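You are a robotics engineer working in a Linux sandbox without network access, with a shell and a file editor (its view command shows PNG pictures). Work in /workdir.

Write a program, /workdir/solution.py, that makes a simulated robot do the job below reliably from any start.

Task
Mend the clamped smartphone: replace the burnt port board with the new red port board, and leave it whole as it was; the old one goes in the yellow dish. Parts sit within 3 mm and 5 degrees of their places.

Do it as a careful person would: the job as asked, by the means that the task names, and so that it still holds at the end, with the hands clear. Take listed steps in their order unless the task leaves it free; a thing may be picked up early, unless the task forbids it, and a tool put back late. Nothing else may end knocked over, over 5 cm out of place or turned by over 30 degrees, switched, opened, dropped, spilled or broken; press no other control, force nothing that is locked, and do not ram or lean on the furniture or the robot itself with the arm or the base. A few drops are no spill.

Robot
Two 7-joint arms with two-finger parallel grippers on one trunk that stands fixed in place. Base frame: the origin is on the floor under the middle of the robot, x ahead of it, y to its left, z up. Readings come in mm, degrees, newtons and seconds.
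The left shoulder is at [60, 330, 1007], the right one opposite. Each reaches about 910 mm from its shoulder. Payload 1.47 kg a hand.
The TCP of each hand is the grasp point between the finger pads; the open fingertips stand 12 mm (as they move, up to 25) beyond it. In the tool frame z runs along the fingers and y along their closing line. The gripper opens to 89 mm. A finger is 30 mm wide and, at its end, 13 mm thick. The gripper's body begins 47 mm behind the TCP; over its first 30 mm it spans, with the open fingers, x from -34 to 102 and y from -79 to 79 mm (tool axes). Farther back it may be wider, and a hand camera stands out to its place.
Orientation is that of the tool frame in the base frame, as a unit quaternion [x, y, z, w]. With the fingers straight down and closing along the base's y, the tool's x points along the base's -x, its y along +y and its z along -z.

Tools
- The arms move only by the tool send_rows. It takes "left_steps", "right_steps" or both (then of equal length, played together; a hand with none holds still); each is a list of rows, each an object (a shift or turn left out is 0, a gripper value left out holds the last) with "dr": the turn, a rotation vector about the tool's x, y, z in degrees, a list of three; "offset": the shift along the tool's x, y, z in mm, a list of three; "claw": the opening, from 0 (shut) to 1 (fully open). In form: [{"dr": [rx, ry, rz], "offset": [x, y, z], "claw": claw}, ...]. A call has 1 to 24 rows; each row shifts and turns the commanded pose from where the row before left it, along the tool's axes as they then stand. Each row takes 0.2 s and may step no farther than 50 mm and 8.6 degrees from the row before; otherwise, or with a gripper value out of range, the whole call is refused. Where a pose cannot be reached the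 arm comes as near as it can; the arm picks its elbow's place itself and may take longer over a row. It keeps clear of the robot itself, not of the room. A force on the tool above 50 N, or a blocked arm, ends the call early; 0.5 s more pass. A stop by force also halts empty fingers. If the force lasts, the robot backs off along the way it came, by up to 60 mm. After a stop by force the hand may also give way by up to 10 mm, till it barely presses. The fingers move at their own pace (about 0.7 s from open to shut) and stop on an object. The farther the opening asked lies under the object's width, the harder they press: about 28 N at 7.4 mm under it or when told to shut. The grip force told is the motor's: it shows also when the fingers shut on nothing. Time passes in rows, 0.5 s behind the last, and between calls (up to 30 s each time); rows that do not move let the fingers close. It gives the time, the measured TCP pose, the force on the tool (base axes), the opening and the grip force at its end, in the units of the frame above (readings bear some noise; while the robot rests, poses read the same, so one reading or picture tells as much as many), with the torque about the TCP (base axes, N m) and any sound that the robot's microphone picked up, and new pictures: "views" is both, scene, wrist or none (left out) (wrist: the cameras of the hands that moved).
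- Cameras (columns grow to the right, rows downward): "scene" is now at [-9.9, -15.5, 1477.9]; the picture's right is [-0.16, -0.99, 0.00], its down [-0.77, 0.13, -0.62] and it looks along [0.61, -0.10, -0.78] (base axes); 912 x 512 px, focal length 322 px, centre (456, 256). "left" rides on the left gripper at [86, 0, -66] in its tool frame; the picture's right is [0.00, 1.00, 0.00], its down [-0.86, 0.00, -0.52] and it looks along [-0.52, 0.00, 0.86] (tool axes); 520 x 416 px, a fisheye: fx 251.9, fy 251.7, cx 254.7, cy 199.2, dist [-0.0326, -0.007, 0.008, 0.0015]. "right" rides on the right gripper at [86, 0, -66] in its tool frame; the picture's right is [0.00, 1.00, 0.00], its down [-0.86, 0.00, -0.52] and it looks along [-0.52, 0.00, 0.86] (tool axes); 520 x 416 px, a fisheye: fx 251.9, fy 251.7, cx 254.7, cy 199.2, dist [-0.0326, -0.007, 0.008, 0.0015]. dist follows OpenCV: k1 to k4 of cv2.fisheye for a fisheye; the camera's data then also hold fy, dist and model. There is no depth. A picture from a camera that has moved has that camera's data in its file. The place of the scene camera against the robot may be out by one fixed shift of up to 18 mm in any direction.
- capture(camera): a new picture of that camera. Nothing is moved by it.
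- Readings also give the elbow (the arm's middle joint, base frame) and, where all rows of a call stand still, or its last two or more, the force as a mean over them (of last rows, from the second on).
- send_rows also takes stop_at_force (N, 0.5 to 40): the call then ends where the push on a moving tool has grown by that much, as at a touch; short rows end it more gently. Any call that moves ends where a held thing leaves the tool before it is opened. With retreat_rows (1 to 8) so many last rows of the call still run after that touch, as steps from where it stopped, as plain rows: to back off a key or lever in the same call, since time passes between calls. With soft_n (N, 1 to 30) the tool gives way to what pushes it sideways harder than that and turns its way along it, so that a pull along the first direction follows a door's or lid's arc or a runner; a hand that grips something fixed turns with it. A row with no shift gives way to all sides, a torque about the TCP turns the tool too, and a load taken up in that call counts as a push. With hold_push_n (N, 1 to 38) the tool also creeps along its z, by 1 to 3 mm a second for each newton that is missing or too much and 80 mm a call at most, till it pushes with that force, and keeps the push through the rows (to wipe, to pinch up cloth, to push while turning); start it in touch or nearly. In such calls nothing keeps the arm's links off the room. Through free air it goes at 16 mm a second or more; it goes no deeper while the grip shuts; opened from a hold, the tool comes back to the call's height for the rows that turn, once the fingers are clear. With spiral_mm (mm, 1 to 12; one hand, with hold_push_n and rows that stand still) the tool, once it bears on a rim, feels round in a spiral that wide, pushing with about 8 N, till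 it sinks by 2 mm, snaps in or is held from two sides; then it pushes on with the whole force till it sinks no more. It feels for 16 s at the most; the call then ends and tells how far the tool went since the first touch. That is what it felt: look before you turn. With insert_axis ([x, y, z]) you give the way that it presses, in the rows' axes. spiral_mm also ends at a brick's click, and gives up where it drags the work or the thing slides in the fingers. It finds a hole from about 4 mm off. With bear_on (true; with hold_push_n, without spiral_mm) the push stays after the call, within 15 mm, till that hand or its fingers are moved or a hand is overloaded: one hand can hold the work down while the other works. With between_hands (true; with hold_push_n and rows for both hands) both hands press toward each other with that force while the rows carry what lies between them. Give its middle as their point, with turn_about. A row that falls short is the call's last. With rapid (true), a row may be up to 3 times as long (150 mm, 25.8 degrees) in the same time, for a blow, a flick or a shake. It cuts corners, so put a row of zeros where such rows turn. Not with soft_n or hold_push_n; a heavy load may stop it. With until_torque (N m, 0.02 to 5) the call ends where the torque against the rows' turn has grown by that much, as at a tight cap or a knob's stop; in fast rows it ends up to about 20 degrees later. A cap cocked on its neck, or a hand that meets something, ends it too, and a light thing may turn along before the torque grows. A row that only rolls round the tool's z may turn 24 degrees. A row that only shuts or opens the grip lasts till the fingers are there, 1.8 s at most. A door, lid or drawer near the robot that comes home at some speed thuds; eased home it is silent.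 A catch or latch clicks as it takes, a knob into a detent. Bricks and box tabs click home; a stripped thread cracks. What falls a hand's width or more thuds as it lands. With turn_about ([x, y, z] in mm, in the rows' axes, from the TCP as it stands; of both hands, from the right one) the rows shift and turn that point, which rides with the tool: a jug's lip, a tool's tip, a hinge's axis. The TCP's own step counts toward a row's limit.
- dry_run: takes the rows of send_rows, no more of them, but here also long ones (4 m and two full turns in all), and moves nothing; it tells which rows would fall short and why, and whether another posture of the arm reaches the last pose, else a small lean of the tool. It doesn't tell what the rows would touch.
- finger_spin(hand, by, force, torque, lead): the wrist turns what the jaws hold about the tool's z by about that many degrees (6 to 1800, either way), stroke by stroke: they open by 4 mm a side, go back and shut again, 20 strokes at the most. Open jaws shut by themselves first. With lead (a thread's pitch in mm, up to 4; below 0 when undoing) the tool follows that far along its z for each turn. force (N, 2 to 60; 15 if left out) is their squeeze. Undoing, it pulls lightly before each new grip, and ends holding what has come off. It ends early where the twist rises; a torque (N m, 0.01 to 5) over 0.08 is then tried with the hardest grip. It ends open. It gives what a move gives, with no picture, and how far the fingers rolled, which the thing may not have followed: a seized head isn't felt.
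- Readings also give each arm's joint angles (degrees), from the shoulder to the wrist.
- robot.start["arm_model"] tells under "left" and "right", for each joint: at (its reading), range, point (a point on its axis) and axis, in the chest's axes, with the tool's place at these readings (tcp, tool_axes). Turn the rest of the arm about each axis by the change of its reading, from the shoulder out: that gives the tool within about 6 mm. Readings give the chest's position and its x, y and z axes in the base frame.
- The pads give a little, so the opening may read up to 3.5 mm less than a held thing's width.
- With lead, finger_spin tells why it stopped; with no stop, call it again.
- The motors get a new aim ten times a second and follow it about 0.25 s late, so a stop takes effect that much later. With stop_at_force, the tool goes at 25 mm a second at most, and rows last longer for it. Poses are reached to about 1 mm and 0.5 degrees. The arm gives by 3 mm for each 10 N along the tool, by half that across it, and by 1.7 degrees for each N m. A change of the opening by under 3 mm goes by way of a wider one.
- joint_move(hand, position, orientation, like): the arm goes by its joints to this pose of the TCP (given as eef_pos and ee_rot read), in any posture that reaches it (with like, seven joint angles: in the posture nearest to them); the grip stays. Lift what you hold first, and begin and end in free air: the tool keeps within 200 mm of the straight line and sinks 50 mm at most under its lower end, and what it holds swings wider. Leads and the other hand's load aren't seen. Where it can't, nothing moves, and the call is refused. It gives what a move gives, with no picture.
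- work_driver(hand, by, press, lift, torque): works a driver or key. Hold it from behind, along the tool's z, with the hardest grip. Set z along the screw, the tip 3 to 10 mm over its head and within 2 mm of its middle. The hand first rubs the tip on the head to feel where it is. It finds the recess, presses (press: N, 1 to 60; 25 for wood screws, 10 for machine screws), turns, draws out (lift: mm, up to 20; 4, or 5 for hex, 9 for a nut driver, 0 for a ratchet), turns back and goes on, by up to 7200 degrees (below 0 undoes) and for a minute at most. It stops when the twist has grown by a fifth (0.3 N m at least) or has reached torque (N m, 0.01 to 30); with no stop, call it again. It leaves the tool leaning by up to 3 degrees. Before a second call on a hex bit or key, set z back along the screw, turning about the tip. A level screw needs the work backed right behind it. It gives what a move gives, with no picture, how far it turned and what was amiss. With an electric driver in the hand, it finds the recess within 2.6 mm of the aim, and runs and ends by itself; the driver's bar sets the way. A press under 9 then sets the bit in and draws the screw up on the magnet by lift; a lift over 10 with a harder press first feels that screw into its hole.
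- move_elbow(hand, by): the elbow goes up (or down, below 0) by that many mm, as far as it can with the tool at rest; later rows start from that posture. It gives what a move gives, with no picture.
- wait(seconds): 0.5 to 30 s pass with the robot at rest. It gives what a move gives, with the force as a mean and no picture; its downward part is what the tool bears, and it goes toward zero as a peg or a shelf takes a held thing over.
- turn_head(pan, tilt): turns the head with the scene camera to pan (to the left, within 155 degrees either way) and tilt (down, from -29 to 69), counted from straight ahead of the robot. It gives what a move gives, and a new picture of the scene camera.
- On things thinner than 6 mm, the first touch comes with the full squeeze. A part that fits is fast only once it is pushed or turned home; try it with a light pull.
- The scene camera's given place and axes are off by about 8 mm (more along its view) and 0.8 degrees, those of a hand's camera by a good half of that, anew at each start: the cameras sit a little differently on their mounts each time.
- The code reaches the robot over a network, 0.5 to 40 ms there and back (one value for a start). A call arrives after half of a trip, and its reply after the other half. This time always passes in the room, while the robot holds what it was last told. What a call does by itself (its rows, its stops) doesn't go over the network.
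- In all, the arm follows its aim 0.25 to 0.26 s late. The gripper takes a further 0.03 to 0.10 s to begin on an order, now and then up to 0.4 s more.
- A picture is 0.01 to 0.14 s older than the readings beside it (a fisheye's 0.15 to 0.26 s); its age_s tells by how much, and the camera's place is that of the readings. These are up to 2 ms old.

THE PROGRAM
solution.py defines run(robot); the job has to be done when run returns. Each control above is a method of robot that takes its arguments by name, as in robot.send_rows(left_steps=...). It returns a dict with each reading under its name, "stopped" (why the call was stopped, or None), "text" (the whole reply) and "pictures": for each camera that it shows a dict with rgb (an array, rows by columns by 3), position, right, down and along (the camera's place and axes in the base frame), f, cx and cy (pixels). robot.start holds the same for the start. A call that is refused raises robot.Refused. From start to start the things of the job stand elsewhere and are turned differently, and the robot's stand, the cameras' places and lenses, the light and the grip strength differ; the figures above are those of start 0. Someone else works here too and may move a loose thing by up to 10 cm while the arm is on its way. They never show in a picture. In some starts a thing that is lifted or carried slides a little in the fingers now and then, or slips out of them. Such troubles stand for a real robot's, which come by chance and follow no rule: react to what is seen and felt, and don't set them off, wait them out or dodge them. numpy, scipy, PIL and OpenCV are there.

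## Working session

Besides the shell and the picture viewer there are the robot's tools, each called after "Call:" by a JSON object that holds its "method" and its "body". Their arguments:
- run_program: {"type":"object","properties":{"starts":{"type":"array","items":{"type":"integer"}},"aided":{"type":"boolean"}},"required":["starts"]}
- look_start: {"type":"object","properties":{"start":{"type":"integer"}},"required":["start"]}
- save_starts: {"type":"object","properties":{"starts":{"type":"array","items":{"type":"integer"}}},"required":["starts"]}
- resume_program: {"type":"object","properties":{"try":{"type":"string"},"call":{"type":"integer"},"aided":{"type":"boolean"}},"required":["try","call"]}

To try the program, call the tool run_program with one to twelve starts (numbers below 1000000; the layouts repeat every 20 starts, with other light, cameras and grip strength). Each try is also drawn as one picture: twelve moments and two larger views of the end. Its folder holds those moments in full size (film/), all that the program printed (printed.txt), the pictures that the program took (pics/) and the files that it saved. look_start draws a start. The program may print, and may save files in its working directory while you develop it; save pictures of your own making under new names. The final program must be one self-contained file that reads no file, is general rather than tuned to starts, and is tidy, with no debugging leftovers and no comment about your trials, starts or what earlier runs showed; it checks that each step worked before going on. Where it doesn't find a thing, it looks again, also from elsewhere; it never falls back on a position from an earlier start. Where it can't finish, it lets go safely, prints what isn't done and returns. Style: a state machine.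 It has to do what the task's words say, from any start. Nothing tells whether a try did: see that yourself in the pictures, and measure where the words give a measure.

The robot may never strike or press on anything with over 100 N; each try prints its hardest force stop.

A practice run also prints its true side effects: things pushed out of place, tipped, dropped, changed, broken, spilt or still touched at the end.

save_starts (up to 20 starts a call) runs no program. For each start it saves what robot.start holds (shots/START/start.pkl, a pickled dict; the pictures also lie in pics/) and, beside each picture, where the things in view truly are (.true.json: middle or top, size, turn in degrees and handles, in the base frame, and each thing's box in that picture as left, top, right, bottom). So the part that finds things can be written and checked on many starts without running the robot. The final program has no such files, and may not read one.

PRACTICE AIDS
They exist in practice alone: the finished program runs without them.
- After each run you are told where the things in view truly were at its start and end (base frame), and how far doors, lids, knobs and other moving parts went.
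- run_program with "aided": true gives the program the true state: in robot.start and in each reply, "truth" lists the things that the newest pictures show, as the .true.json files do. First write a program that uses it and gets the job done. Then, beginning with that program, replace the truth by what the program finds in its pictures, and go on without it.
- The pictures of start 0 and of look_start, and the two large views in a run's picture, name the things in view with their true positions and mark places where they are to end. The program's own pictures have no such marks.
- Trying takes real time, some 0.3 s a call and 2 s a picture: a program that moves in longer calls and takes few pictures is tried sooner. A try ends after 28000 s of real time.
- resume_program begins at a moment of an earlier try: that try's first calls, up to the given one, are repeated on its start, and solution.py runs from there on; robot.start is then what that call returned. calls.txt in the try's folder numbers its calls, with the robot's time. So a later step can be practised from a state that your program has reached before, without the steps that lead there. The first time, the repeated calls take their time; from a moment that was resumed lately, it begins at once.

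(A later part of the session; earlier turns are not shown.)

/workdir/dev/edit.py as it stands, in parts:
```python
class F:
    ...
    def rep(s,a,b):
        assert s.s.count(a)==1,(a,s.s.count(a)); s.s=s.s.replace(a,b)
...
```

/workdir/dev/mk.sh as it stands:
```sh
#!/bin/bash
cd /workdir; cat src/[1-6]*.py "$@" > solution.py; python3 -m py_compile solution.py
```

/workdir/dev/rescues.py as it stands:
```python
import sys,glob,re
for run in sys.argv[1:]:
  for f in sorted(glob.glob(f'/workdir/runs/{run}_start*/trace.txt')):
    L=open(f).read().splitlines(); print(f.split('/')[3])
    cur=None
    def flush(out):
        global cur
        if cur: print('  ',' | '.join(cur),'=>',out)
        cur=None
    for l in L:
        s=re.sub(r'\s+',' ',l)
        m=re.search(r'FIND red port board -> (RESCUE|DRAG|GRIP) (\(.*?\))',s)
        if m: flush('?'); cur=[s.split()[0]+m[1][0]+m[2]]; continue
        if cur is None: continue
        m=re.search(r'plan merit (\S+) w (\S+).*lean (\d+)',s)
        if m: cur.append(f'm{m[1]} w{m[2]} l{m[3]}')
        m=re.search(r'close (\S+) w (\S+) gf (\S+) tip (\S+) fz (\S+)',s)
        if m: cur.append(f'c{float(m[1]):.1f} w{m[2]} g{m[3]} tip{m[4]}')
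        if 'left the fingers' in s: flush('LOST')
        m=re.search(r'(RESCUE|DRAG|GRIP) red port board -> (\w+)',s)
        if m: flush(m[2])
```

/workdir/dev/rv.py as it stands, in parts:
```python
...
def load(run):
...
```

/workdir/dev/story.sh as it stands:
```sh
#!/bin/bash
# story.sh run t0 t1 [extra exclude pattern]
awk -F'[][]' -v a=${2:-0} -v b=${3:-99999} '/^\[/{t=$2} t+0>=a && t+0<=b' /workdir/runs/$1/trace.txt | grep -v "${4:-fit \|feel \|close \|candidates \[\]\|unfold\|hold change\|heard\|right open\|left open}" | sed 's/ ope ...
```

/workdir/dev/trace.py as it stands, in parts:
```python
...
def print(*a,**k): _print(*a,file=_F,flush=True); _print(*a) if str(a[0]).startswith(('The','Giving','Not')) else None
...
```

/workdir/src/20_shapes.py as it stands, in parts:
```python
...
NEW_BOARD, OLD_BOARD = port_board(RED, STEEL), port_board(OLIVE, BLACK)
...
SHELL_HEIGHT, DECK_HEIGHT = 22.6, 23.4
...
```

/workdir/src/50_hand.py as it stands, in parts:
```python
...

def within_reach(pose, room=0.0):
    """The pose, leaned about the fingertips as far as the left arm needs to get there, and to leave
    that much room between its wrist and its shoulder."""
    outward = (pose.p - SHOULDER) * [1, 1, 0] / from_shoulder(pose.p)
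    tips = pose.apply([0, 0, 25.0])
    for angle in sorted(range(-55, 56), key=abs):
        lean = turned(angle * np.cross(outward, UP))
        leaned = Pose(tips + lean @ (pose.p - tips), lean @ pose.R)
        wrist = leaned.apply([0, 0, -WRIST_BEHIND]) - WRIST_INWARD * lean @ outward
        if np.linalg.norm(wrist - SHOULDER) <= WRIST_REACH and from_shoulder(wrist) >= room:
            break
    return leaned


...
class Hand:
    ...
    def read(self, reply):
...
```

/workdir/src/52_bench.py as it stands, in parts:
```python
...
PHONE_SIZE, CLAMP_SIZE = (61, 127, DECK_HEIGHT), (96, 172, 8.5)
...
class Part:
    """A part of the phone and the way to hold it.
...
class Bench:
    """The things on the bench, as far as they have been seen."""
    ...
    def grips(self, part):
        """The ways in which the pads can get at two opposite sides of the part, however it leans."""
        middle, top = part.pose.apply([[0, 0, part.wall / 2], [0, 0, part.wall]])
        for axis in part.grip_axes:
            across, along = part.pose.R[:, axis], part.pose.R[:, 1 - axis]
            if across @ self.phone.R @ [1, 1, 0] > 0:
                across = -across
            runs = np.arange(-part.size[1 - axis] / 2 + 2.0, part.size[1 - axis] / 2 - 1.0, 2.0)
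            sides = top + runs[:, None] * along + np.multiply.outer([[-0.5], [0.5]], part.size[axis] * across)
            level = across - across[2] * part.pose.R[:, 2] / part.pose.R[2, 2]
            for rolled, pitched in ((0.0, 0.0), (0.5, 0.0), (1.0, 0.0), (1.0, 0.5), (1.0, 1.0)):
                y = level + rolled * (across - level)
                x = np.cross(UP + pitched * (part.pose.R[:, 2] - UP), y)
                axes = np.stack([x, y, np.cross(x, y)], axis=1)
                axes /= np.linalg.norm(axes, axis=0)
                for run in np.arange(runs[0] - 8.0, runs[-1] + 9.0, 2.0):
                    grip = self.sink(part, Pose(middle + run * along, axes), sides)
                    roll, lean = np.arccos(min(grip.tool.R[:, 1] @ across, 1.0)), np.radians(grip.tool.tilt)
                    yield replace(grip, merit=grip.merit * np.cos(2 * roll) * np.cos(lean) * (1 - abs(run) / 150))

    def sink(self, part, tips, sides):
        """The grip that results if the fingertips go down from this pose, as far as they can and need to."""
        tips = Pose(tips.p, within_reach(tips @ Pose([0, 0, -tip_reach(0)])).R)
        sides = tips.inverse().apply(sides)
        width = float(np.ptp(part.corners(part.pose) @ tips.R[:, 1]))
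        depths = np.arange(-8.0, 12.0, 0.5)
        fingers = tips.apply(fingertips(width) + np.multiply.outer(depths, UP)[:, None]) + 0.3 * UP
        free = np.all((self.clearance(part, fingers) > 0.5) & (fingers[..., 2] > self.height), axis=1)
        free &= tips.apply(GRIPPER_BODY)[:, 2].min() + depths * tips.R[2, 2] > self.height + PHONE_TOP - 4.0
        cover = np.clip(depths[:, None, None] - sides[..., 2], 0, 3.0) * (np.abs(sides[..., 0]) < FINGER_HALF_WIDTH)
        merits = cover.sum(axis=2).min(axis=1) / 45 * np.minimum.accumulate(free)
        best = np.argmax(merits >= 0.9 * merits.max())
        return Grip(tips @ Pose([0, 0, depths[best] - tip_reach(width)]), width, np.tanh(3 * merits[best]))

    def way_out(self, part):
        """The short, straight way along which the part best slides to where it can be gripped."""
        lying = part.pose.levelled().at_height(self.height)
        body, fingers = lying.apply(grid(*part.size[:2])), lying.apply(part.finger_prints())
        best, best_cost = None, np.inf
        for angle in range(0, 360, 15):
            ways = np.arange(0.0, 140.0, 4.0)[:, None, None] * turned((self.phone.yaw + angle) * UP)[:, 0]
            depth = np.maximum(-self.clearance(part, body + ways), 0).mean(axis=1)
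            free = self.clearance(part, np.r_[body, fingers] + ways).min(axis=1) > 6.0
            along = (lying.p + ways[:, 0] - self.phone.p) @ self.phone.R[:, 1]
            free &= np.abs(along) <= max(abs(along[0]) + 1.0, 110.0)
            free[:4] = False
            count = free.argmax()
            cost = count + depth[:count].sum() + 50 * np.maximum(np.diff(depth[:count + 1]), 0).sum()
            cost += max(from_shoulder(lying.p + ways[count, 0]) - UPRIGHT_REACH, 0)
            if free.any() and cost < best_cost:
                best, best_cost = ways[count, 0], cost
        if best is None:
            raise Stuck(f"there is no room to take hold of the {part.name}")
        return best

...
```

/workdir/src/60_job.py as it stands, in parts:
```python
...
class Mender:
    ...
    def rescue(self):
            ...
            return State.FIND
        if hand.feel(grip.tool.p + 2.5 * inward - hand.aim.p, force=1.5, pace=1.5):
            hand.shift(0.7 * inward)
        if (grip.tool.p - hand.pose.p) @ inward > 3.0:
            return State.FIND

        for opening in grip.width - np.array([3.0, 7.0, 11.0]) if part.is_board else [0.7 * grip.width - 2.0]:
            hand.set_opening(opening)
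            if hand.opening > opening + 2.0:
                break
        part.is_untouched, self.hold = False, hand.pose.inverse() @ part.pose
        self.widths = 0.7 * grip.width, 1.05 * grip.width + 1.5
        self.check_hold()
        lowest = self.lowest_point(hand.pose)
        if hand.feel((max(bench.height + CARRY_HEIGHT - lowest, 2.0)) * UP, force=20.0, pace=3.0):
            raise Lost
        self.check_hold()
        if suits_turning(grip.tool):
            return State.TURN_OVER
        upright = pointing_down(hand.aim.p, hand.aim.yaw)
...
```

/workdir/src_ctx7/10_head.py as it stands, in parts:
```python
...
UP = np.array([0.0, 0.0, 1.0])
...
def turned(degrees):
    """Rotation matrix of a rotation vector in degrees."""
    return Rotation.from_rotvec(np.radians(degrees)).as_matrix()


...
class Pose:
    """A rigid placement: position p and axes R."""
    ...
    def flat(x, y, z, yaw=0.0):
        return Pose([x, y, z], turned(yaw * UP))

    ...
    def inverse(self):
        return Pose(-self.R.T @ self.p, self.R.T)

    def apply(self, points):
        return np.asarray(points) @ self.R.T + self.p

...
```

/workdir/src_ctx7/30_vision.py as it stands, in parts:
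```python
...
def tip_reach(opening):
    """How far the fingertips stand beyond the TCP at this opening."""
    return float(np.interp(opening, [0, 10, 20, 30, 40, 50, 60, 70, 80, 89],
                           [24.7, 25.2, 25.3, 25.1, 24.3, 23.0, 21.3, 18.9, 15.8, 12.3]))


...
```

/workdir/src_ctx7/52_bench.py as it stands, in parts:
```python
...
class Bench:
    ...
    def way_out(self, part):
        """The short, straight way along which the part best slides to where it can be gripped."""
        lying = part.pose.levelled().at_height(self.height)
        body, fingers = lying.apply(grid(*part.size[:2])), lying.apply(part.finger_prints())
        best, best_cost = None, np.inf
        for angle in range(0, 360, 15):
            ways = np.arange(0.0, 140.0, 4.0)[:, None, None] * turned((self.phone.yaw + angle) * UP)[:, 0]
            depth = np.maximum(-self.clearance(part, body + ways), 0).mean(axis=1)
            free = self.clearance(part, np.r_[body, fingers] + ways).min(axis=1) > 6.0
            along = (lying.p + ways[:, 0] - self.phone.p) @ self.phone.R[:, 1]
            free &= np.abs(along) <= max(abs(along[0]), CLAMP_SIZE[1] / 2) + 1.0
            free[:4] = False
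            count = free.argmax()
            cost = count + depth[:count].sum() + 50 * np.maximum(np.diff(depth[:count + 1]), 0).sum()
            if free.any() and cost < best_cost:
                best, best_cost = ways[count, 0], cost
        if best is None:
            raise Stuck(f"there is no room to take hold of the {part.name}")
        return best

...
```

```bash
cd /workdir && for k in 1 11 2 3 4 5; do echo -n "$k: "; grep -h "ROUND" runs/047_start$k/trace.txt | awk '{printf "%s ",$5}'; echo; done; python3 dev/rescues.py 047 | grep -v "G(.*tip.*=> PARK" | sed 's/ | / /g; s/=> //' | cut -c1-150
```

```text
1: 4 2 5 2 2 2 
11: 2 6 5 9 2 6 6 2 
2: 2 3 2 3 3 3 2 2 
3: 2 2 3 2 3 2 3 2 
4: 2 5 2 4 2 2 4 2 
5: 2 2 3 6 2 2 3 2 
047_start1
   [83]R(112.1,61.6,5.0;-13.5) m0.74 w46.0 l1 c43.0 w43.9 g1.8 tip-0.08 c39.0 w41.6 g6.9 tip0.12 LOST
   [107]R(111.4,60.4,5.0;-13.7) m0.74 w46.0 l1 c43.0 w45.3 g5.3 tip-0.2 LOST
   [128]R(108.8,59.7,5.0;-13.9) m0.73 w46.0 l1 c43.0 w43.3 g0.4 tip-0.06 c39.0 w41.2 g7.0 tip0.17 PARK
   [187]R(102.9,60.5,5.0;-18.2) m0.85 w17.0 l0 c14.0 w16.8 g6.6 tip-0.46 PARK
   [245]R(112.9,68.4,4.1;-9.8 t17.7) m0.41 w17.3 l7 c14.3 w14.3 g0.5 tip-0.87 c10.3 w10.2 g1.0 tip-0.93 c6.3 w5.6 g0.8 tip-0.92 LOST
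   [383]R(115.7,80.2,0.0;170.7) m0.00 w46.1 l5 DRAG
   [415]R(86.6,108.6,0.0;170.9) m0.97 w17.0 l0 c14.0 w17.3 g8.3 tip-0.06 TURN_OVER
   [556]R(92.9,28.2,5.0;-19.8) m0.85 w17.0 l0 c14.0 w16.4 g5.6 tip-0.65 PARK
   [617]R(126.6,61.7,4.3;-19.4 t29.5) m0.37 w46.2 l2 c43.2 w45.5 g4.8 tip1.04 PARK
   [685]R(90.2,16.4,3.1;-11.1 t15.6) m0.66 w46.0 l8 c43.0 w43.4 g2.1 tip1.14 c39.0 w43.4 g10.3 tip1.44 PARK
   [758]R(138.5,55.9,5.0;-10.8) m0.00 w46.1 l3 DRAG
   [816]R(136.5,60.2,5.0;-11.6) m0.00 w46.1 l3 DRAG
   [875]R(132.3,60.7,4.5;-17.5 t30.2) m0.09 w46.6 l4 DRAG
   [906]R(131.6,92.2,0.0;-19.2) m0.00 w46.1 l5 DRAG
   [945]G(124.3,115.3,0.0;-60.7) FIND
   [958]G(124.2,115.4,0.0;-60.7) FIND
   [972]R(124.3,115.2,0.0;-60.7) m0.46 w46.0 l11 FIND
   [986]R(124.1,115.3,0.0;-60.7) m0.46 w46.0 l11 FIND
   [1001]R(124.3,115.2,0.0;-60.6) m0.46 w46.0 l11 DRAG
   [1035]G(135.0,114.6,0.0;-59.1) FIND
   [1061]G(135.0,114.5,0.0;-59.2) FIND
   [1086]R(134.9,114.5,0.0;-59.2) m0.41 w46.0 l13 FIND
   [1101]R(134.9,114.5,0.0;-59.1) m0.40 w46.0 l13 DRAG
   [1139]G(144.2,111.7,0.0;-59.0) FIND
   [1164]G(144.2,111.8,0.0;-59.0) FIND
   [1190]R(144.2,112.0,0.0;-59.0) m0.31 w46.0 l14 DRAG
   [1222]G(158.1,103.3,0.0;-57.1) FIND
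   [1247]G(158.2,103.4,0.0;-57.1) FIND
   [1273]R(158.1,103.3,0.0;-57.1) m0.14 w46.1 l17 DRAG
   [1362]G(159.0,101.9,0.0;-56.4) FIND
   [1388]G(159.2,101.7,0.0;-56.4) FIND
   [1413]R(159.0,101.8,0.0;-56.3) m0.07 w46.1 l15 DRAG
   [1496]G(159.9,100.6,0.0;-55.7) FIND
   [1521]G(159.8,100.6,0.0;-55.8) FIND
   [1545]R(159.8,100.6,0.0;-55.8) m0.06 w46.1 l15 DRAG
   [1628]G(161.3,98.0,0.0;-55.2) FIND
   [1653]G(161.2,97.9,0.0;-55.3) FIND
   [1678]R(161.3,98.0,0.0;-55.2) m0.02 w46.1 l16 DRAG
   [1732]G(162.2,96.9,0.0;-54.4) FIND
   [1758]G(162.2,96.7,0.0;-54.4) FIND
047_start11
   [82]R(85.6,-10.2,5.0;26.3) m0.68 w46.0 l0 c43.0 w43.2 g1.3 tip0.12 c39.0 w39.6 g2.2 tip-0.03 c35.0 w39.6 g12.2 tip0.17 PARK
   [142]R(90.2,36.8,5.0;13.0) m0.85 w46.0 l0 c43.0 w44.2 g2.4 tip-0.45 c39.0 w39.5 g2.3 tip0.16 c35.0 w35.9 g3.3 tip2.57 LOST
   [164]R(92.5,37.0,5.0;12.9) m0.87 w46.0 l0 c43.0 w45.4 g4.0 tip-0.4 LOST
   [184]R(94.5,35.7,5.0;14.5) m0.87 w46.0 l0 c43.0 w45.5 g4.3 tip-0.18 LOST
   [204]R(96.3,34.3,5.0;16.0) m0.87 w46.0 l0 c43.0 w45.3 g3.3 tip-0.51 LOST
   [224]R(97.5,33.4,5.0;16.9) m0.87 w46.0 l0 c43.0 w44.5 g1.8 tip-0.21 c39.0 w39.4 g3.0 tip0.05 c35.0 w39.4 g12.6 tip0.05 PARK
   [294]R(77.5,27.0,5.0;33.3) m0.00 w46.0 l0 DRAG
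   [329]R(78.1,29.5,5.0;31.9) m0.00 w46.0 l0 DRAG
   [357]R(80.3,32.5,5.0;31.1) m0.00 w46.0 l0 DRAG
   [387]R(85.3,44.1,3.8;28.5 t20.7) m0.56 w46.0 l21 c43.0 w44.4 g3.3 tip4.45 c39.0 w41.2 g5.4 tip4.85 PARK
   [452]R(77.2,27.7,5.0;32.2) m0.00 w46.0 l0 DRAG
   [492]R(75.9,32.4,5.0;29.2) m0.00 w46.0 l0 DRAG
   [523]R(77.2,35.8,5.0;27.3) m0.00 w46.0 l0 DRAG
   [549]R(82.1,42.8,3.5;24.4 t23.4) m0.01 w46.0 l0 DRAG
   [586]R(81.1,46.5,1.5;19.9 t15.2) m0.00 w46.0 l0 DRAG
   [612]R(81.4,47.0,2.6;20.0 t15.0) m0.19 w17.2 l7 DRAG
   [639]R(81.2,62.7,0.0;21.6) m0.00 w46.0 l0 DRAG
   [722]R(114.3,-3.2,3.5;30.4 t16.6) m0.73 w46.0 l17 c43.0 w43.8 g2.2 tip2.42 c39.0 w39.8 g4.2 tip2.63 c35.0 w39.8 g12.1 tip2.72 PARK
   [784]R(73.9,32.6,5.0;15.3) m0.00 w46.0 l0 DRAG
   [821]R(74.6,42.3,5.0;17.9) m0.00 w46.0 l0 DRAG
   [848]R(76.0,45.4,4.9;21.4 t31.9) m0.22 w46.0 l0 DRAG
   [878]R(77.8,62.8,0.0;21.5) m0.00 w46.0 l0 DRAG
   [959]R(84.5,39.7,5.0;24.2) m0.00 w46.0 l0 DRAG
   [986]R(81.9,48.7,5.1;20.7 t31.7) m0.20 w46.0 l0 DRAG
   [1016]R(80.6,54.9,2.5;17.7 t14.9) m0.20 w17.2 l7 DRAG
   [1042]R(79.5,65.1,0.0;21.4) m0.00 w46.0 l0 DRAG
   [1124]R(112.7,7.5,4.7;29.8 t21.4) m0.71 w46.0 l21 c43.0 w43.8 g1.8 tip2.59 c39.0 w39.7 g4.5 tip2.59 c35.0 w39.7 g10.3 tip2.59 PARK
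047_start2
   [82]R(137.1,-68.0,5.0;1.1) m0.83 w46.0 l0 c43.0 w43.3 g1.3 tip-0.07 c39.0 w39.7 g4.8 tip0.28 c35.0 w39.7 g14.6 tip0.38 PARK
   [152]R(131.8,-64.2,8.8;5.2 t28.5) m0.81 w46.0 l0 c43.0 w45.7 g10.1 tip-4.13 LOST
   [178]R(130.9,-65.4,7.9;4.5 t26.8) m0.82 w46.0 l0 c43.0 w46.2 g8.3 tip-3.38 PARK
   [236]R(121.3,-32.6,5.0;17.3) m0.83 w46.0 l0 c43.0 w43.6 g4.0 tip-0.13 c39.0 w42.6 g9.6 tip-0.06 PARK
   [300]R(105.0,-32.7,5.0;-0.8) m0.86 w46.0 l0 FIND
   [316]R(104.8,-32.7,5.0;-0.8) m0.86 w46.0 l0 c43.0 w42.9 g0.5 tip-0.92 c39.0 w41.3 g4.2 tip-0.83 PARK
   [378]R(118.5,-27.5,5.0;14.2) m0.87 w46.0 l0 c43.0 w46.4 g0.8 tip-0.47 LOST
   [405]R(119.3,-27.8,5.0;13.9) m0.87 w46.0 l0 c43.0 w43.5 g1.3 tip-0.04 c39.0 w39.8 g1.9 tip0.28 c35.0 w39.8 g14.4 tip0.28 PARK
   [468]R(120.5,-71.9,5.0;20.6) m0.76 w46.0 l0 c43.0 w43.3 g1.6 tip-0.07 c39.0 w42.0 g0.0 tip0.16 LOST
   [488]R(122.3,-71.6,5.0;20.6) m0.84 w46.0 l0 c43.0 w43.9 g1.1 tip0.01 c39.0 w39.7 g2.3 tip-0.02 c35.0 w39.7 g14.8 tip0.28 PARK
   [555]R(122.6,-36.2,5.0;1.2) m0.87 w46.0 l0 c43.0 w43.4 g1.1 tip-0.16 c39.0 w40.2 g4.4 tip0.23 c35.0 w39.7 g14.9 tip0.58 PARK
   [628]R(120.5,-81.5,2.4;-0.3 t19.2) m0.74 w46.0 l0 c43.0 w46.1 g11.1 tip-2.63 PARK
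047_start3
   [91]R(100.9,-35.3,9.4;27.1 t31.5) m0.79 w46.0 l0 c43.0 w46.1 g8.8 tip-4.34 PARK
   [148]R(108.6,-44.3,5.0;27.0) m0.87 w46.0 l0 c43.0 w43.1 g0.9 tip-0.7 c39.0 w42.1 g10.3 tip-0.63 PARK
   [217]R(122.5,-34.6,5.0;21.4) m0.85 w46.0 l0 c43.0 w44.0 g3.7 tip-0.18 c39.0 w54.1 g0.3 tip1.3 LOST
   [236]R(123.3,-33.7,5.0;21.5) m0.84 w46.0 l0 c43.0 w43.3 g1.2 tip-0.17 c39.0 w39.9 g21.7 tip0.59 c35.0 w39.9 g13.7 tip0.49 PARK
   [312]R(129.6,-35.7,5.1;42.8 t21.7) m0.66 w46.0 l6 c43.0 w46.2 g9.0 tip-2.38 PARK
   [383]R(116.9,-47.7,3.3;33.7 t18.9) m0.68 w46.0 l10 c43.0 w43.7 g1.3 tip-0.05 c39.0 w39.6 g2.3 tip-0.36 c35.0 w38.2 g0.0 tip0.83 LOST
   [411]R(125.2,-48.1,0.0;27.5) m0.82 w46.0 l0 c43.0 w44.1 g5.7 tip-0.27 c39.0 w39.8 g6.8 tip0.68 c35.0 w39.8 g13.5 tip0.78 PARK
   [455]G(-108.4,-74.1,0.0;-0.5) FIND
   [518]R(99.6,-39.6,5.0;27.3) m0.87 w17.0 l0 c14.0 w16.2 g8.6 tip-0.56 PARK
   [579]R(110.6,-47.8,3.8;25.4 t26.9) m0.73 w46.0 l13 c43.0 w44.0 g4.8 tip0.67 c39.0 w37.6 g3.2 tip2.85 c35.0 w33.4 g3.0 tip3.35 LOST
   [610]R(104.8,-52.4,3.0;18.8 t21.2) m0.81 w46.0 l0 c43.0 w46.2 g9.1 tip-3.6 PARK
   [679]R(92.3,-14.4,9.5;41.4 t31.8) m0.84 w46.0 l0 c43.0 w45.7 g8.8 tip-4.41 PARK
047_start4
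   [101]R(123.9,-30.3,5.0;12.6) m0.85 w46.0 l0 c43.0 w44.0 g1.6 tip-0.08 c39.0 w39.5 g1.8 tip0.47 c35.0 w39.5 g16.7 tip0.57 PARK
   [161]R(126.6,-70.2,5.0;14.7) m0.87 w46.0 l0 c43.0 w43.5 g1.1 tip-0.04 c39.0 w40.2 g3.4 tip0.43 c35.0 w40.2 g17.0 tip0.43 PARK
   [295]R(88.5,-82.3,3.5;131.4 t30.7) m0.76 w46.1 l2 c43.0 w45.9 g10.8 tip-1.41 PARK
   [330]R(-111.6,-75.0,0.0;-0.0) m0.99 w17.0 l0 c14.0 w17.1 g10.6 tip-0.27 TURN_OVER
   [383]R(-138.0,3.7,0.0;134.2) m0.99 w17.0 l0 c14.0 w17.1 g10.5 tip-0.17 TURN_OVER
   [478]R(100.2,-31.6,5.0;22.5) m0.87 w46.0 l0 c43.0 w44.7 g4.9 tip0.12 c39.0 w43.6 g14.5 tip0.47 PARK
   [538]R(128.5,-29.3,5.0;29.7) m0.87 w17.0 l0 c14.0 w13.9 g1.5 tip0.07 c10.0 w10.8 g5.9 tip0.2 c6.0 w9.9 g13.8 tip0.21 LOST
   [561]R(125.5,-25.0,5.0;19.2) m0.86 w46.0 l0 c43.0 w45.3 g6.1 tip-0.21 LOST
   [587]R(125.7,-25.7,5.0;19.5) m0.85 w46.0 l0 c43.0 w44.4 g3.0 tip-0.42 c39.0 w39.8 g1.7 tip0.09 c35.0 w39.7 g16.2 tip0.18 PARK
   [648]R(129.4,-30.7,5.0;-0.7) m0.87 w46.0 l0 c43.0 w43.9 g2.7 tip-0.29 c39.0 w39.8 g3.1 tip-0.01 c35.0 w39.5 g16.7 tip0.17 PARK
   [722]R(108.8,-82.1,3.0;12.4 t20.8) m0.72 w46.0 l21 c43.0 w43.6 g1.9 tip2.36 c39.0 w39.7 g2.2 tip2.49 c35.0 w39.7 g16.7 tip2.59 PARK
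   [786]R(105.2,-31.6,5.0;13.0) m0.87 w46.0 l0 c43.0 w44.8 g5.4 tip-0.07 c39.0 w43.3 g15.5 tip0.33 LOST
   [813]R(103.4,-33.0,5.0;13.2) m0.87 w46.0 l0 FIND
   [828]R(103.1,-33.0,5.0;13.1) m0.87 w46.0 l0 c43.0 w44.9 g5.2 tip-0.36 c39.0 w43.4 g13.7 tip0.35 PARK
   [887]R(114.2,-30.2,5.0;5.2) m0.87 w46.0 l0 c43.0 w43.1 g1.9 tip0.21 c39.0 w40.4 g2.8 tip0.26 c35.0 w39.7 g17.8 tip0.58 PARK
047_start5
   [85]R(102.5,46.0,5.0;23.3) m0.83 w46.0 l0 c43.0 w44.7 g3.4 tip-0.29 c39.0 w42.7 g10.6 tip0.45 PARK
   [145]R(85.8,44.6,5.0;25.2) m0.68 w46.0 l0 c43.0 w44.4 g3.3 tip-0.33 c39.0 w40.8 g5.7 tip0.3 c35.0 w39.7 g12.2 tip0.58 PARK
   [207]R(107.6,15.2,5.0;18.6) m0.83 w46.0 l0 FIND
   [231]R(107.8,15.4,5.0;18.3) m0.82 w46.0 l0 c43.0 w43.4 g1.5 tip-0.06 c39.0 w39.7 g3.9 tip0.28 c35.0 w39.7 g10.7 tip0.28 PARK
   [293]R(76.9,40.3,5.0;8.8) m0.00 w46.0 l0 DRAG
   [329]R(75.9,47.0,4.8;15.1 t25.6) m0.07 w46.1 l0 DRAG
   [361]R(78.4,54.2,3.2;13.6 t12.7) m0.66 w17.2 l6 c14.2 w13.1 g1.6 tip1.23 c10.2 w12.7 g4.2 tip1.53 LOST
   [382]R(75.8,59.8,0.0;15.5) m0.00 w46.0 l0 DRAG
   [461]R(86.2,-0.2,4.6;17.1 t30.8) m0.49 w46.0 l15 c43.0 w43.5 g0.6 tip1.6 c39.0 w43.5 g9.8 tip1.69 PARK
   [526]R(97.4,69.2,0.0;12.1) m0.86 w46.0 l0 c43.0 w44.3 g2.3 tip-0.24 c39.0 w39.7 g3.0 tip0.28 c35.0 w39.7 g10.8 tip0.48 PARK
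   [594]R(110.9,16.2,5.0;24.5) m0.85 w46.0 l0 c43.0 w45.4 g3.9 tip-0.9 LOST
   [613]R(109.9,15.4,5.0;24.5) m0.87 w46.0 l0 c43.0 w44.8 g2.8 tip-0.48 c39.0 w39.6 g5.2 tip0.27 c35.0 w39.6 g10.8 tip0.27 PARK
   [687]R(90.8,59.6,3.2;16.5 t17.4) m0.78 w46.0 l17 c43.0 w44.5 g2.2 tip2.09 c39.0 w40.5 g2.5 tip2.88 c35.0 w40.5 g12.9 tip2.79 PARK
```

```bash
cd /workdir && dev/story.sh 047_start11 280 410 'fit \|candidates\|unfold\|hold change\|heard\|ELBOW\|plan' ; echo; dev/story.sh 047_start1 745 1065 'fit \|candidates\|unfold\|hold change\|heard\|ELBOW'; python3 - <<'EOF'
import json,glob,numpy as np
for k in range(20):
    t=json.load(open(f'/workdir/shots/{k}/pics/000_scene.true.json')); t=t if isinstance(t,list) else t.get('things',t)
    g=lambda n:[x for x in t if n in x['name'] and 'centre' in x]
    ph=np.array(g('shell')[0]['centre'][:2]); R=np.array([[1,-1],[1,1]])*.7071
    r=g('red port')
    print(k,(R@(np.array(r[0]['centre'][:2])-ph)).round(),round(np.hypot(*(np.array(r[0]['centre'][:2])-[60,330]))) if r else None,end=' | ')
    if k==3:
        for x in t:
            if 'centre' in x and any(n in x['name'] for n in('tray','felt','tweez','dish','screwdr','mat')): print('\n   ',x['name'],(R@(np.array(x['centre'][:2])-ph)).round(),x.get('size'),x.get('yaw'),end='')
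        print()
EOF
```

```text
[280] GRIP red -> PARK (-108.0,-74.1,0.0;0.0) 
[286] INJECT drop at (77.7,26.6,24.4;28.0) rest (89.4,10.5,0.0;27.5)
The red left the fingers.
[294] FIND red -> RESCUE (77.5,27.0,5.0;33.3) 
[294] RESCUE red -> DRAG (77.5,27.0,5.0;33.3) 
[294] way [13.46 50.23 0. ]
[302] feel drag 2.0 True tips [77.82 29.01 7.7 ] part w 0.0
[307] TRUE red [77. 30. 7.] 32 0
[307] TRUE board rest [95. 13. 6.] 27 0
[308] dragged tips [91.04 79.1 -0.7 ] f [-0.9 -0.8 2.6]
[318] REST now (95.1,12.6,0.0;26.8)
[318] DRAG red -> FIND (90.9,77.2,0.0;33.3) 
[329] FIND red -> RESCUE (78.1,29.5,5.0;31.9) 
[329] RESCUE red -> DRAG (78.1,29.5,5.0;31.9) 
[329] way [12.42 46.36 0. ]
[337] feel drag 2.0 True tips [78.03 29.15 7.79] part w 0.2
[342] TRUE red [80. 33. 7.] 31 0
[342] TRUE board rest [97. 15. 6.] 26 0
[342] dragged tips [91.86 75.04 -0.91] f [-3.4 -0.9 5.1]
[347] REST now (96.8,14.0,0.0;26.0)
[347] DRAG red -> FIND (90.5,75.9,0.0;31.9) 
[357] FIND red -> RESCUE (80.3,32.5,5.0;31.1) 
[357] RESCUE red -> DRAG (80.3,32.5,5.0;31.1) 
[357] way [12.42 46.36 0. ]
[365] feel drag 2.0 True tips [80.45 32.16 7.9 ] part w 0.1
[370] TRUE red [85. 45. 6.] 29 24
[370] TRUE board rest [98. 22. 6.] 25 0
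[370] dragged tips [92.95 78.21 -0.6 ] f [0. 0.4 0.9]
[375] REST now (98.8,21.2,0.0;25.2)
[375] DRAG red -> FIND (92.7,78.9,0.0;31.1) 
[387] FIND red -> RESCUE (85.3,44.1,3.8;28.5 t20.7) 
[396] feel rescue 1.5 True tips [90.53 33.63 8.2 ] part w 51.9
[398] TRUE red [85. 45. 5.] 30 21
[398] close 43.00000000000023 w 44.4 gf 3.3 tip 4.45 fz 3.2
[399] TRUE board rest [96. 20. 6.] 25 0
[399] close 39.00000000000023 w 41.2 gf 5.4 tip 4.85 fz 4.4
[402] TRUE red [85. 45. 39.] 29 21
[402] feel rescue 20.0 False tips [90.49 33.79 42.78] part (84.9,43.7,38.1;28.4 t20.8) w 39.7
[402] RESCUE red -> PARK (85.3,44.1,3.8;28.5 t20.7) 

[758] FIND red -> RESCUE (138.5,55.9,5.0;-10.8) 
[758] plan merit 0.00 w 46.1 tips [135.41 41.45 14.34] head -101 lean 3
[758] RESCUE red -> DRAG (138.5,55.9,5.0;-10.8) 
[758] way [-50.91 50.91 0. ]
[767] feel drag 2.0 True tips [138.53 57.08 8.41] part w 0.0
[772] TRUE red [137. 60. 7.] -12 0
[772] TRUE board rest [116. 42. 6.] -20 0
[775] dragged tips [ 88.5 107.11 0.61] f [ 1. -2. 3.2]
[786] REST now (114.5,41.3,0.0;-19.8)
[786] DRAG red -> FIND (87.6,106.8,0.0;-10.8) 
[816] FIND red -> RESCUE (136.5,60.2,5.0;-11.6) 
[816] plan merit 0.00 w 46.1 tips [133.15 45.78 14.34] head -102 lean 3
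[816] RESCUE red -> DRAG (136.5,60.2,5.0;-11.6) 
[816] way [-48.08 48.08 0. ]
[825] feel drag 2.0 True tips [135.45 59.39 8.01] part w 0.0
[831] TRUE red [133. 62. 6.] -17 31
[831] TRUE board rest [113. 42. 6.] -19 0
[833] dragged tips [ 89.03 107.69 0.3 ] f [-0.2 -2. 3.5]
[838] REST now (112.2,41.2,0.0;-19.0)
[838] DRAG red -> FIND (88.4,108.2,0.0;-11.6) 
[875] FIND red -> RESCUE (132.3,60.7,4.5;-17.5 t30.2) 
[875] plan merit 0.09 w 46.6 tips [131.45 57.59 7.38] head -107 lean 4
[875] RESCUE red -> DRAG (132.3,60.7,4.5;-17.5 t30.2) 
[875] way [-24. 41.57 0. ]
[884] TRUE red [134. 66. 6.] -9 10
[884] feel drag 2.0 True tips [133.6 62.2 8.5] part w 0.0
[889] TRUE red [132. 92. 2.] -19 0
[889] TRUE board rest [99. 69. 6.] -19 0
[889] dragged tips [110.11 103.77 5.2 ] f [-0.7 -1.1 2.5]
[894] REST now (97.8,68.2,0.0;-19.2)
[894] DRAG red -> FIND (108.3,102.2,0.0;-17.5) 
[906] FIND red -> RESCUE (131.6,92.2,0.0;-19.2) 
[906] plan merit 0.00 w 46.1 tips [126.23 78.19 9.32] head -109 lean 5
[906] RESCUE red -> DRAG (131.6,92.2,0.0;-19.2) 
[906] way [ 38.64 -10.35 0. ]
[915] feel drag 2.0 True tips [135.59 99.3 4.52] part w 0.0
[920] TRUE red [170. 82. 2.] -19 0
[920] dragged tips [173.04 89.16 4.52] f [-0.9 0.9 2.3]
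[921] TRUE red [170. 82. 11.] -19 2
[922] TRUE red [168. 81. 41.] -19 2
[924] TRUE red [125. 116. 2.] -61 0
[930] REST now (98.0,68.1,0.0;-18.9)
[930] DRAG red -> FIND (170.2,81.9,0.0;-19.2) 
[945] FIND red -> GRIP (124.3,115.3,0.0;-60.7) 
[950] GRIP red -> FIND (124.3,115.3,0.0;-60.7) 
[958] FIND red -> GRIP (124.2,115.4,0.0;-60.7) 
[963] GRIP red -> FIND (124.2,115.4,0.0;-60.7) 
[972] FIND red -> RESCUE (124.3,115.2,0.0;-60.7) 
[972] plan merit 0.46 w 46.0 tips [134.06 120.72 2.82] head 29 lean 11
[978] feel rescue 1.5 True tips [131.11 118.96 22.12] part w 51.7
[979] RESCUE red -> FIND (124.3,115.2,0.0;-60.7) 
[986] FIND red -> RESCUE (124.1,115.3,0.0;-60.7) 
[986] plan merit 0.46 w 46.0 tips [133.9 120.83 2.82] head 29 lean 11
[992] feel rescue 1.5 True tips [131.85 118.87 22.01] part w 51.5
[993] RESCUE red -> FIND (124.1,115.3,0.0;-60.7) 
[1001] FIND red -> RESCUE (124.3,115.2,0.0;-60.6) 
[1001] plan merit 0.46 w 46.0 tips [134.09 120.73 2.82] head 29 lean 11
[1001] RESCUE red -> DRAG (124.3,115.2,0.0;-60.6) 
[1001] way [16. -0. 0.]
[1010] feel drag 2.0 True tips [124.23 115.03 4. ] part w 0.0
[1012] TRUE red [136. 116. 2.] -59 1
[1012] dragged tips [140.14 114.49 4.1 ] f [-1.4 0.9 2.9]
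[1023] REST now (97.9,68.0,0.0;-19.1)
[1023] DRAG red -> FIND (140.3,115.2,0.0;-60.6) 
[1035] FIND red -> GRIP (135.0,114.6,0.0;-59.1) 
[1044] feel lower_to_board 1.5 True tips [132.84 119.21 3.38] part w 23.4
[1046] feel lower_to_board 1.5 True tips [131.65 117.66 3.37] part w 23.4
[1048] feel lower_to_board 1.5 True tips [132.71 118.85 3.06] part w 23.4
[1050] feel lower_to_board 1.5 True tips [132.23 118.2 3.26] part w 23.4
[1052] feel lower_to_board 1.5 True tips [132.28 118.03 3.17] part w 23.4
[1052] GRIP red -> FIND (135.0,114.2,0.0;-59.4) 
[1061] FIND red -> GRIP (135.0,114.5,0.0;-59.2) 
0 [118.  -1.] 637 | 1 [115.  41.] 691 | 2 [121. -53.] 639 | 3 [112. -18.] 602 | 
    felt cleaning pad [-60. 190.] None None
    white parts tray [ 80. 200.] [100.0, 120.0, 20.0] -45.0
    yellow dish [235. -14.] [100.0, 85.0, 22.0] -45.0
4 [118. -52.] 661 | 5 [95. 25.] 619 | 6 [ 94. -40.] 609 | 7 [90. -9.] 570 | 8 [116. -18.] 593 | 9 [128.  37.] 667 | 10 [103. -25.] 578 | 11 [89. 11.] 638 | 12 [125. -21.] 650 | 13 [127.   9.] 625 | 14 [115. -40.] 629 | 15 [108.   5.] 654 | 16 [128. -46.] 599 | 17 [112. -40.] 577 | 18 [130. -25.] 666 | 19 [ 91. -23.] 558 | 
```

```bash
cd /workdir && cat > /tmp/e3.py <<'EOF'
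exec(open('dev/edit.py').read())
with F('src/50_hand.py') as rep:
    rep('''def within_reach(pose, room=0.0):
    """The pose, leaned about the fingertips as far as the left arm needs to get there, and to leave
    that much room between its wrist and its shoulder."""
''','''def within_reach(pose, room=0.0, hinge=None):
    """The pose, leaned about the fingertips as far as the left arm needs to get there, and to leave
    that much room between its wrist and its shoulder.  It leans about the hinge, or else the shortest way."""
''')
    rep("lean = turned(angle * np.cross(outward, UP))","lean = turned(angle * (np.cross(outward, UP) if hinge is None else hinge))")
with F('src/52_bench.py') as rep:
    rep("max(abs(along[0]) + 1.0, 110.0)","max(abs(along[0]), CLAMP_SIZE[1] / 2) + 1.0")
    rep('''                for run in np.arange(runs[0] - 8.0, runs[-1] + 9.0, 2.0):
                    grip = self.sink(part, Pose(middle + run * along, axes), sides)
''','''                for run, hinge in product(np.arange(runs[0] - 8.0, runs[-1] + 9.0, 2.0), (None, axes[:, 1])):
                    tips = Pose(middle + run * along, axes)
                    tips.R = within_reach(tips @ Pose([0, 0, -tip_reach(0)]), hinge=hinge).R
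                    grip = self.sink(part, tips, sides)
''')
    rep('''        tips = Pose(tips.p, within_reach(tips @ Pose([0, 0, -tip_reach(0)])).R)
''','')
with F('src/60_job.py') as rep:
    rep('''            if hand.opening > opening + 2.0:
                break
''','''            if hand.opening > opening + 2.0 and hand.squeeze > 6.0:
                break
''')
    rep("self.widths = 0.7 * grip.width, 1.05 * grip.width + 1.5","self.widths = opening + 1.0, 1.05 * grip.width + 1.5")
EOF
python3 /tmp/e3.py && cat > /tmp/t1.py <<'EOF'
import glob,time
exec(''.join(open(f).read() for f in sorted(glob.glob('/workdir/src/[1-5]*.py'))))
np.set_printoptions(precision=1,suppress=True)
new=Part("red",NEW_BOARD,(-49.0, DECK_HEIGHT), (46, 17, 3.2), 16.5, -1.5, heading=0.0, hold_x=-5.0, is_board=True)
b=Bench([new]); b.phone=Pose.flat(601,149,780.3,-45); b.rest=b.phone@Pose.flat(114,41,0,-19); b.dish=b.phone@Pose.flat(235,-14,0,0)
for q in [(138.5,55.9,5,-10.8),(130.4,57.4,5,-22.6),(115.7,80.2,0,170.7),(131.6,92.2,0,-19.2),(160,100,0,-56),(170,82,0,-19),(190,104,0,-6),(170,20,0,30),(170,20,0,-60)]:
    new.pose=b.phone@Pose.flat(*q); t=time.time(); g=max(b.grips(new),key=lambda g:g.merit); T=b.phone.inverse()@g.tool
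    print(q,f'merit {g.merit:.2f} w {g.width:.1f}',T.apply([0,0,tip_reach(g.width)]),f'head {T.yaw:.0f} lean {T.tilt:.0f} roll {np.degrees(np.arcsin(T.R[2,1])):.1f} t {time.time()-t:.1f}', b.way_out(new)@b.phone.R)
EOF
python3 /tmp/t1.py
```

```text
(138.5, 55.9, 5, -10.8) merit 0.60 w 17.0 [153.1  53.1   7.3] head -11 lean 10 roll -0.0 t 2.3 [46.4 12.4  0. ]
(130.4, 57.4, 5, -22.6) merit 0.70 w 46.0 [132.5  62.5   6.3] head -113 lean 6 roll -0.0 t 2.4 [28.3 28.3  0. ]
(115.7, 80.2, 0, 170.7) merit 0.65 w 46.0 [117.1  88.5   1.8] head -99 lean 7 roll -0.0 t 2.2 [60. -0.  0.]
(131.6, 92.2, 0, -19.2) merit 0.64 w 17.0 [126.7  93.9   2.3] head -19 lean 10 roll 0.0 t 2.2 [16.  0.  0.]
(160, 100, 0, -56) merit 0.48 w 46.0 [168.8 105.9   4.2] head 34 lean 17 roll -0.0 t 2.8 [-13.9  -8.    0. ]
(170, 82, 0, -19) merit 0.44 w 17.0 [169.6  82.1   5.1] head -19 lean 21 roll -0.0 t 2.3 [-15.5   4.1   0. ]
(190, 104, 0, -6) merit 0.34 w 17.0 [183.  104.7   5.9] head -6 lean 24 roll -0.0 t 3.1 [-13.9  -8.    0. ]
(170, 20, 0, 30) merit 0.00 w 45.9 [176.1   7.    9.3] head -60 lean 9 roll -8.9 t 2.5 [-42.4 -42.4   0. ]
(170, 20, 0, -60) merit 0.00 w 46.0 [156.8  12.5   9.3] head 30 lean 5 roll 0.7 t 2.5 [-17.6 -65.7   0. ]
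```

```bash
cd /workdir && dev/mk.sh dev/trace.py dev/post.py && python3 -c "import ast;ast.parse(open('solution.py').read())"
```

```text
(no output)
```

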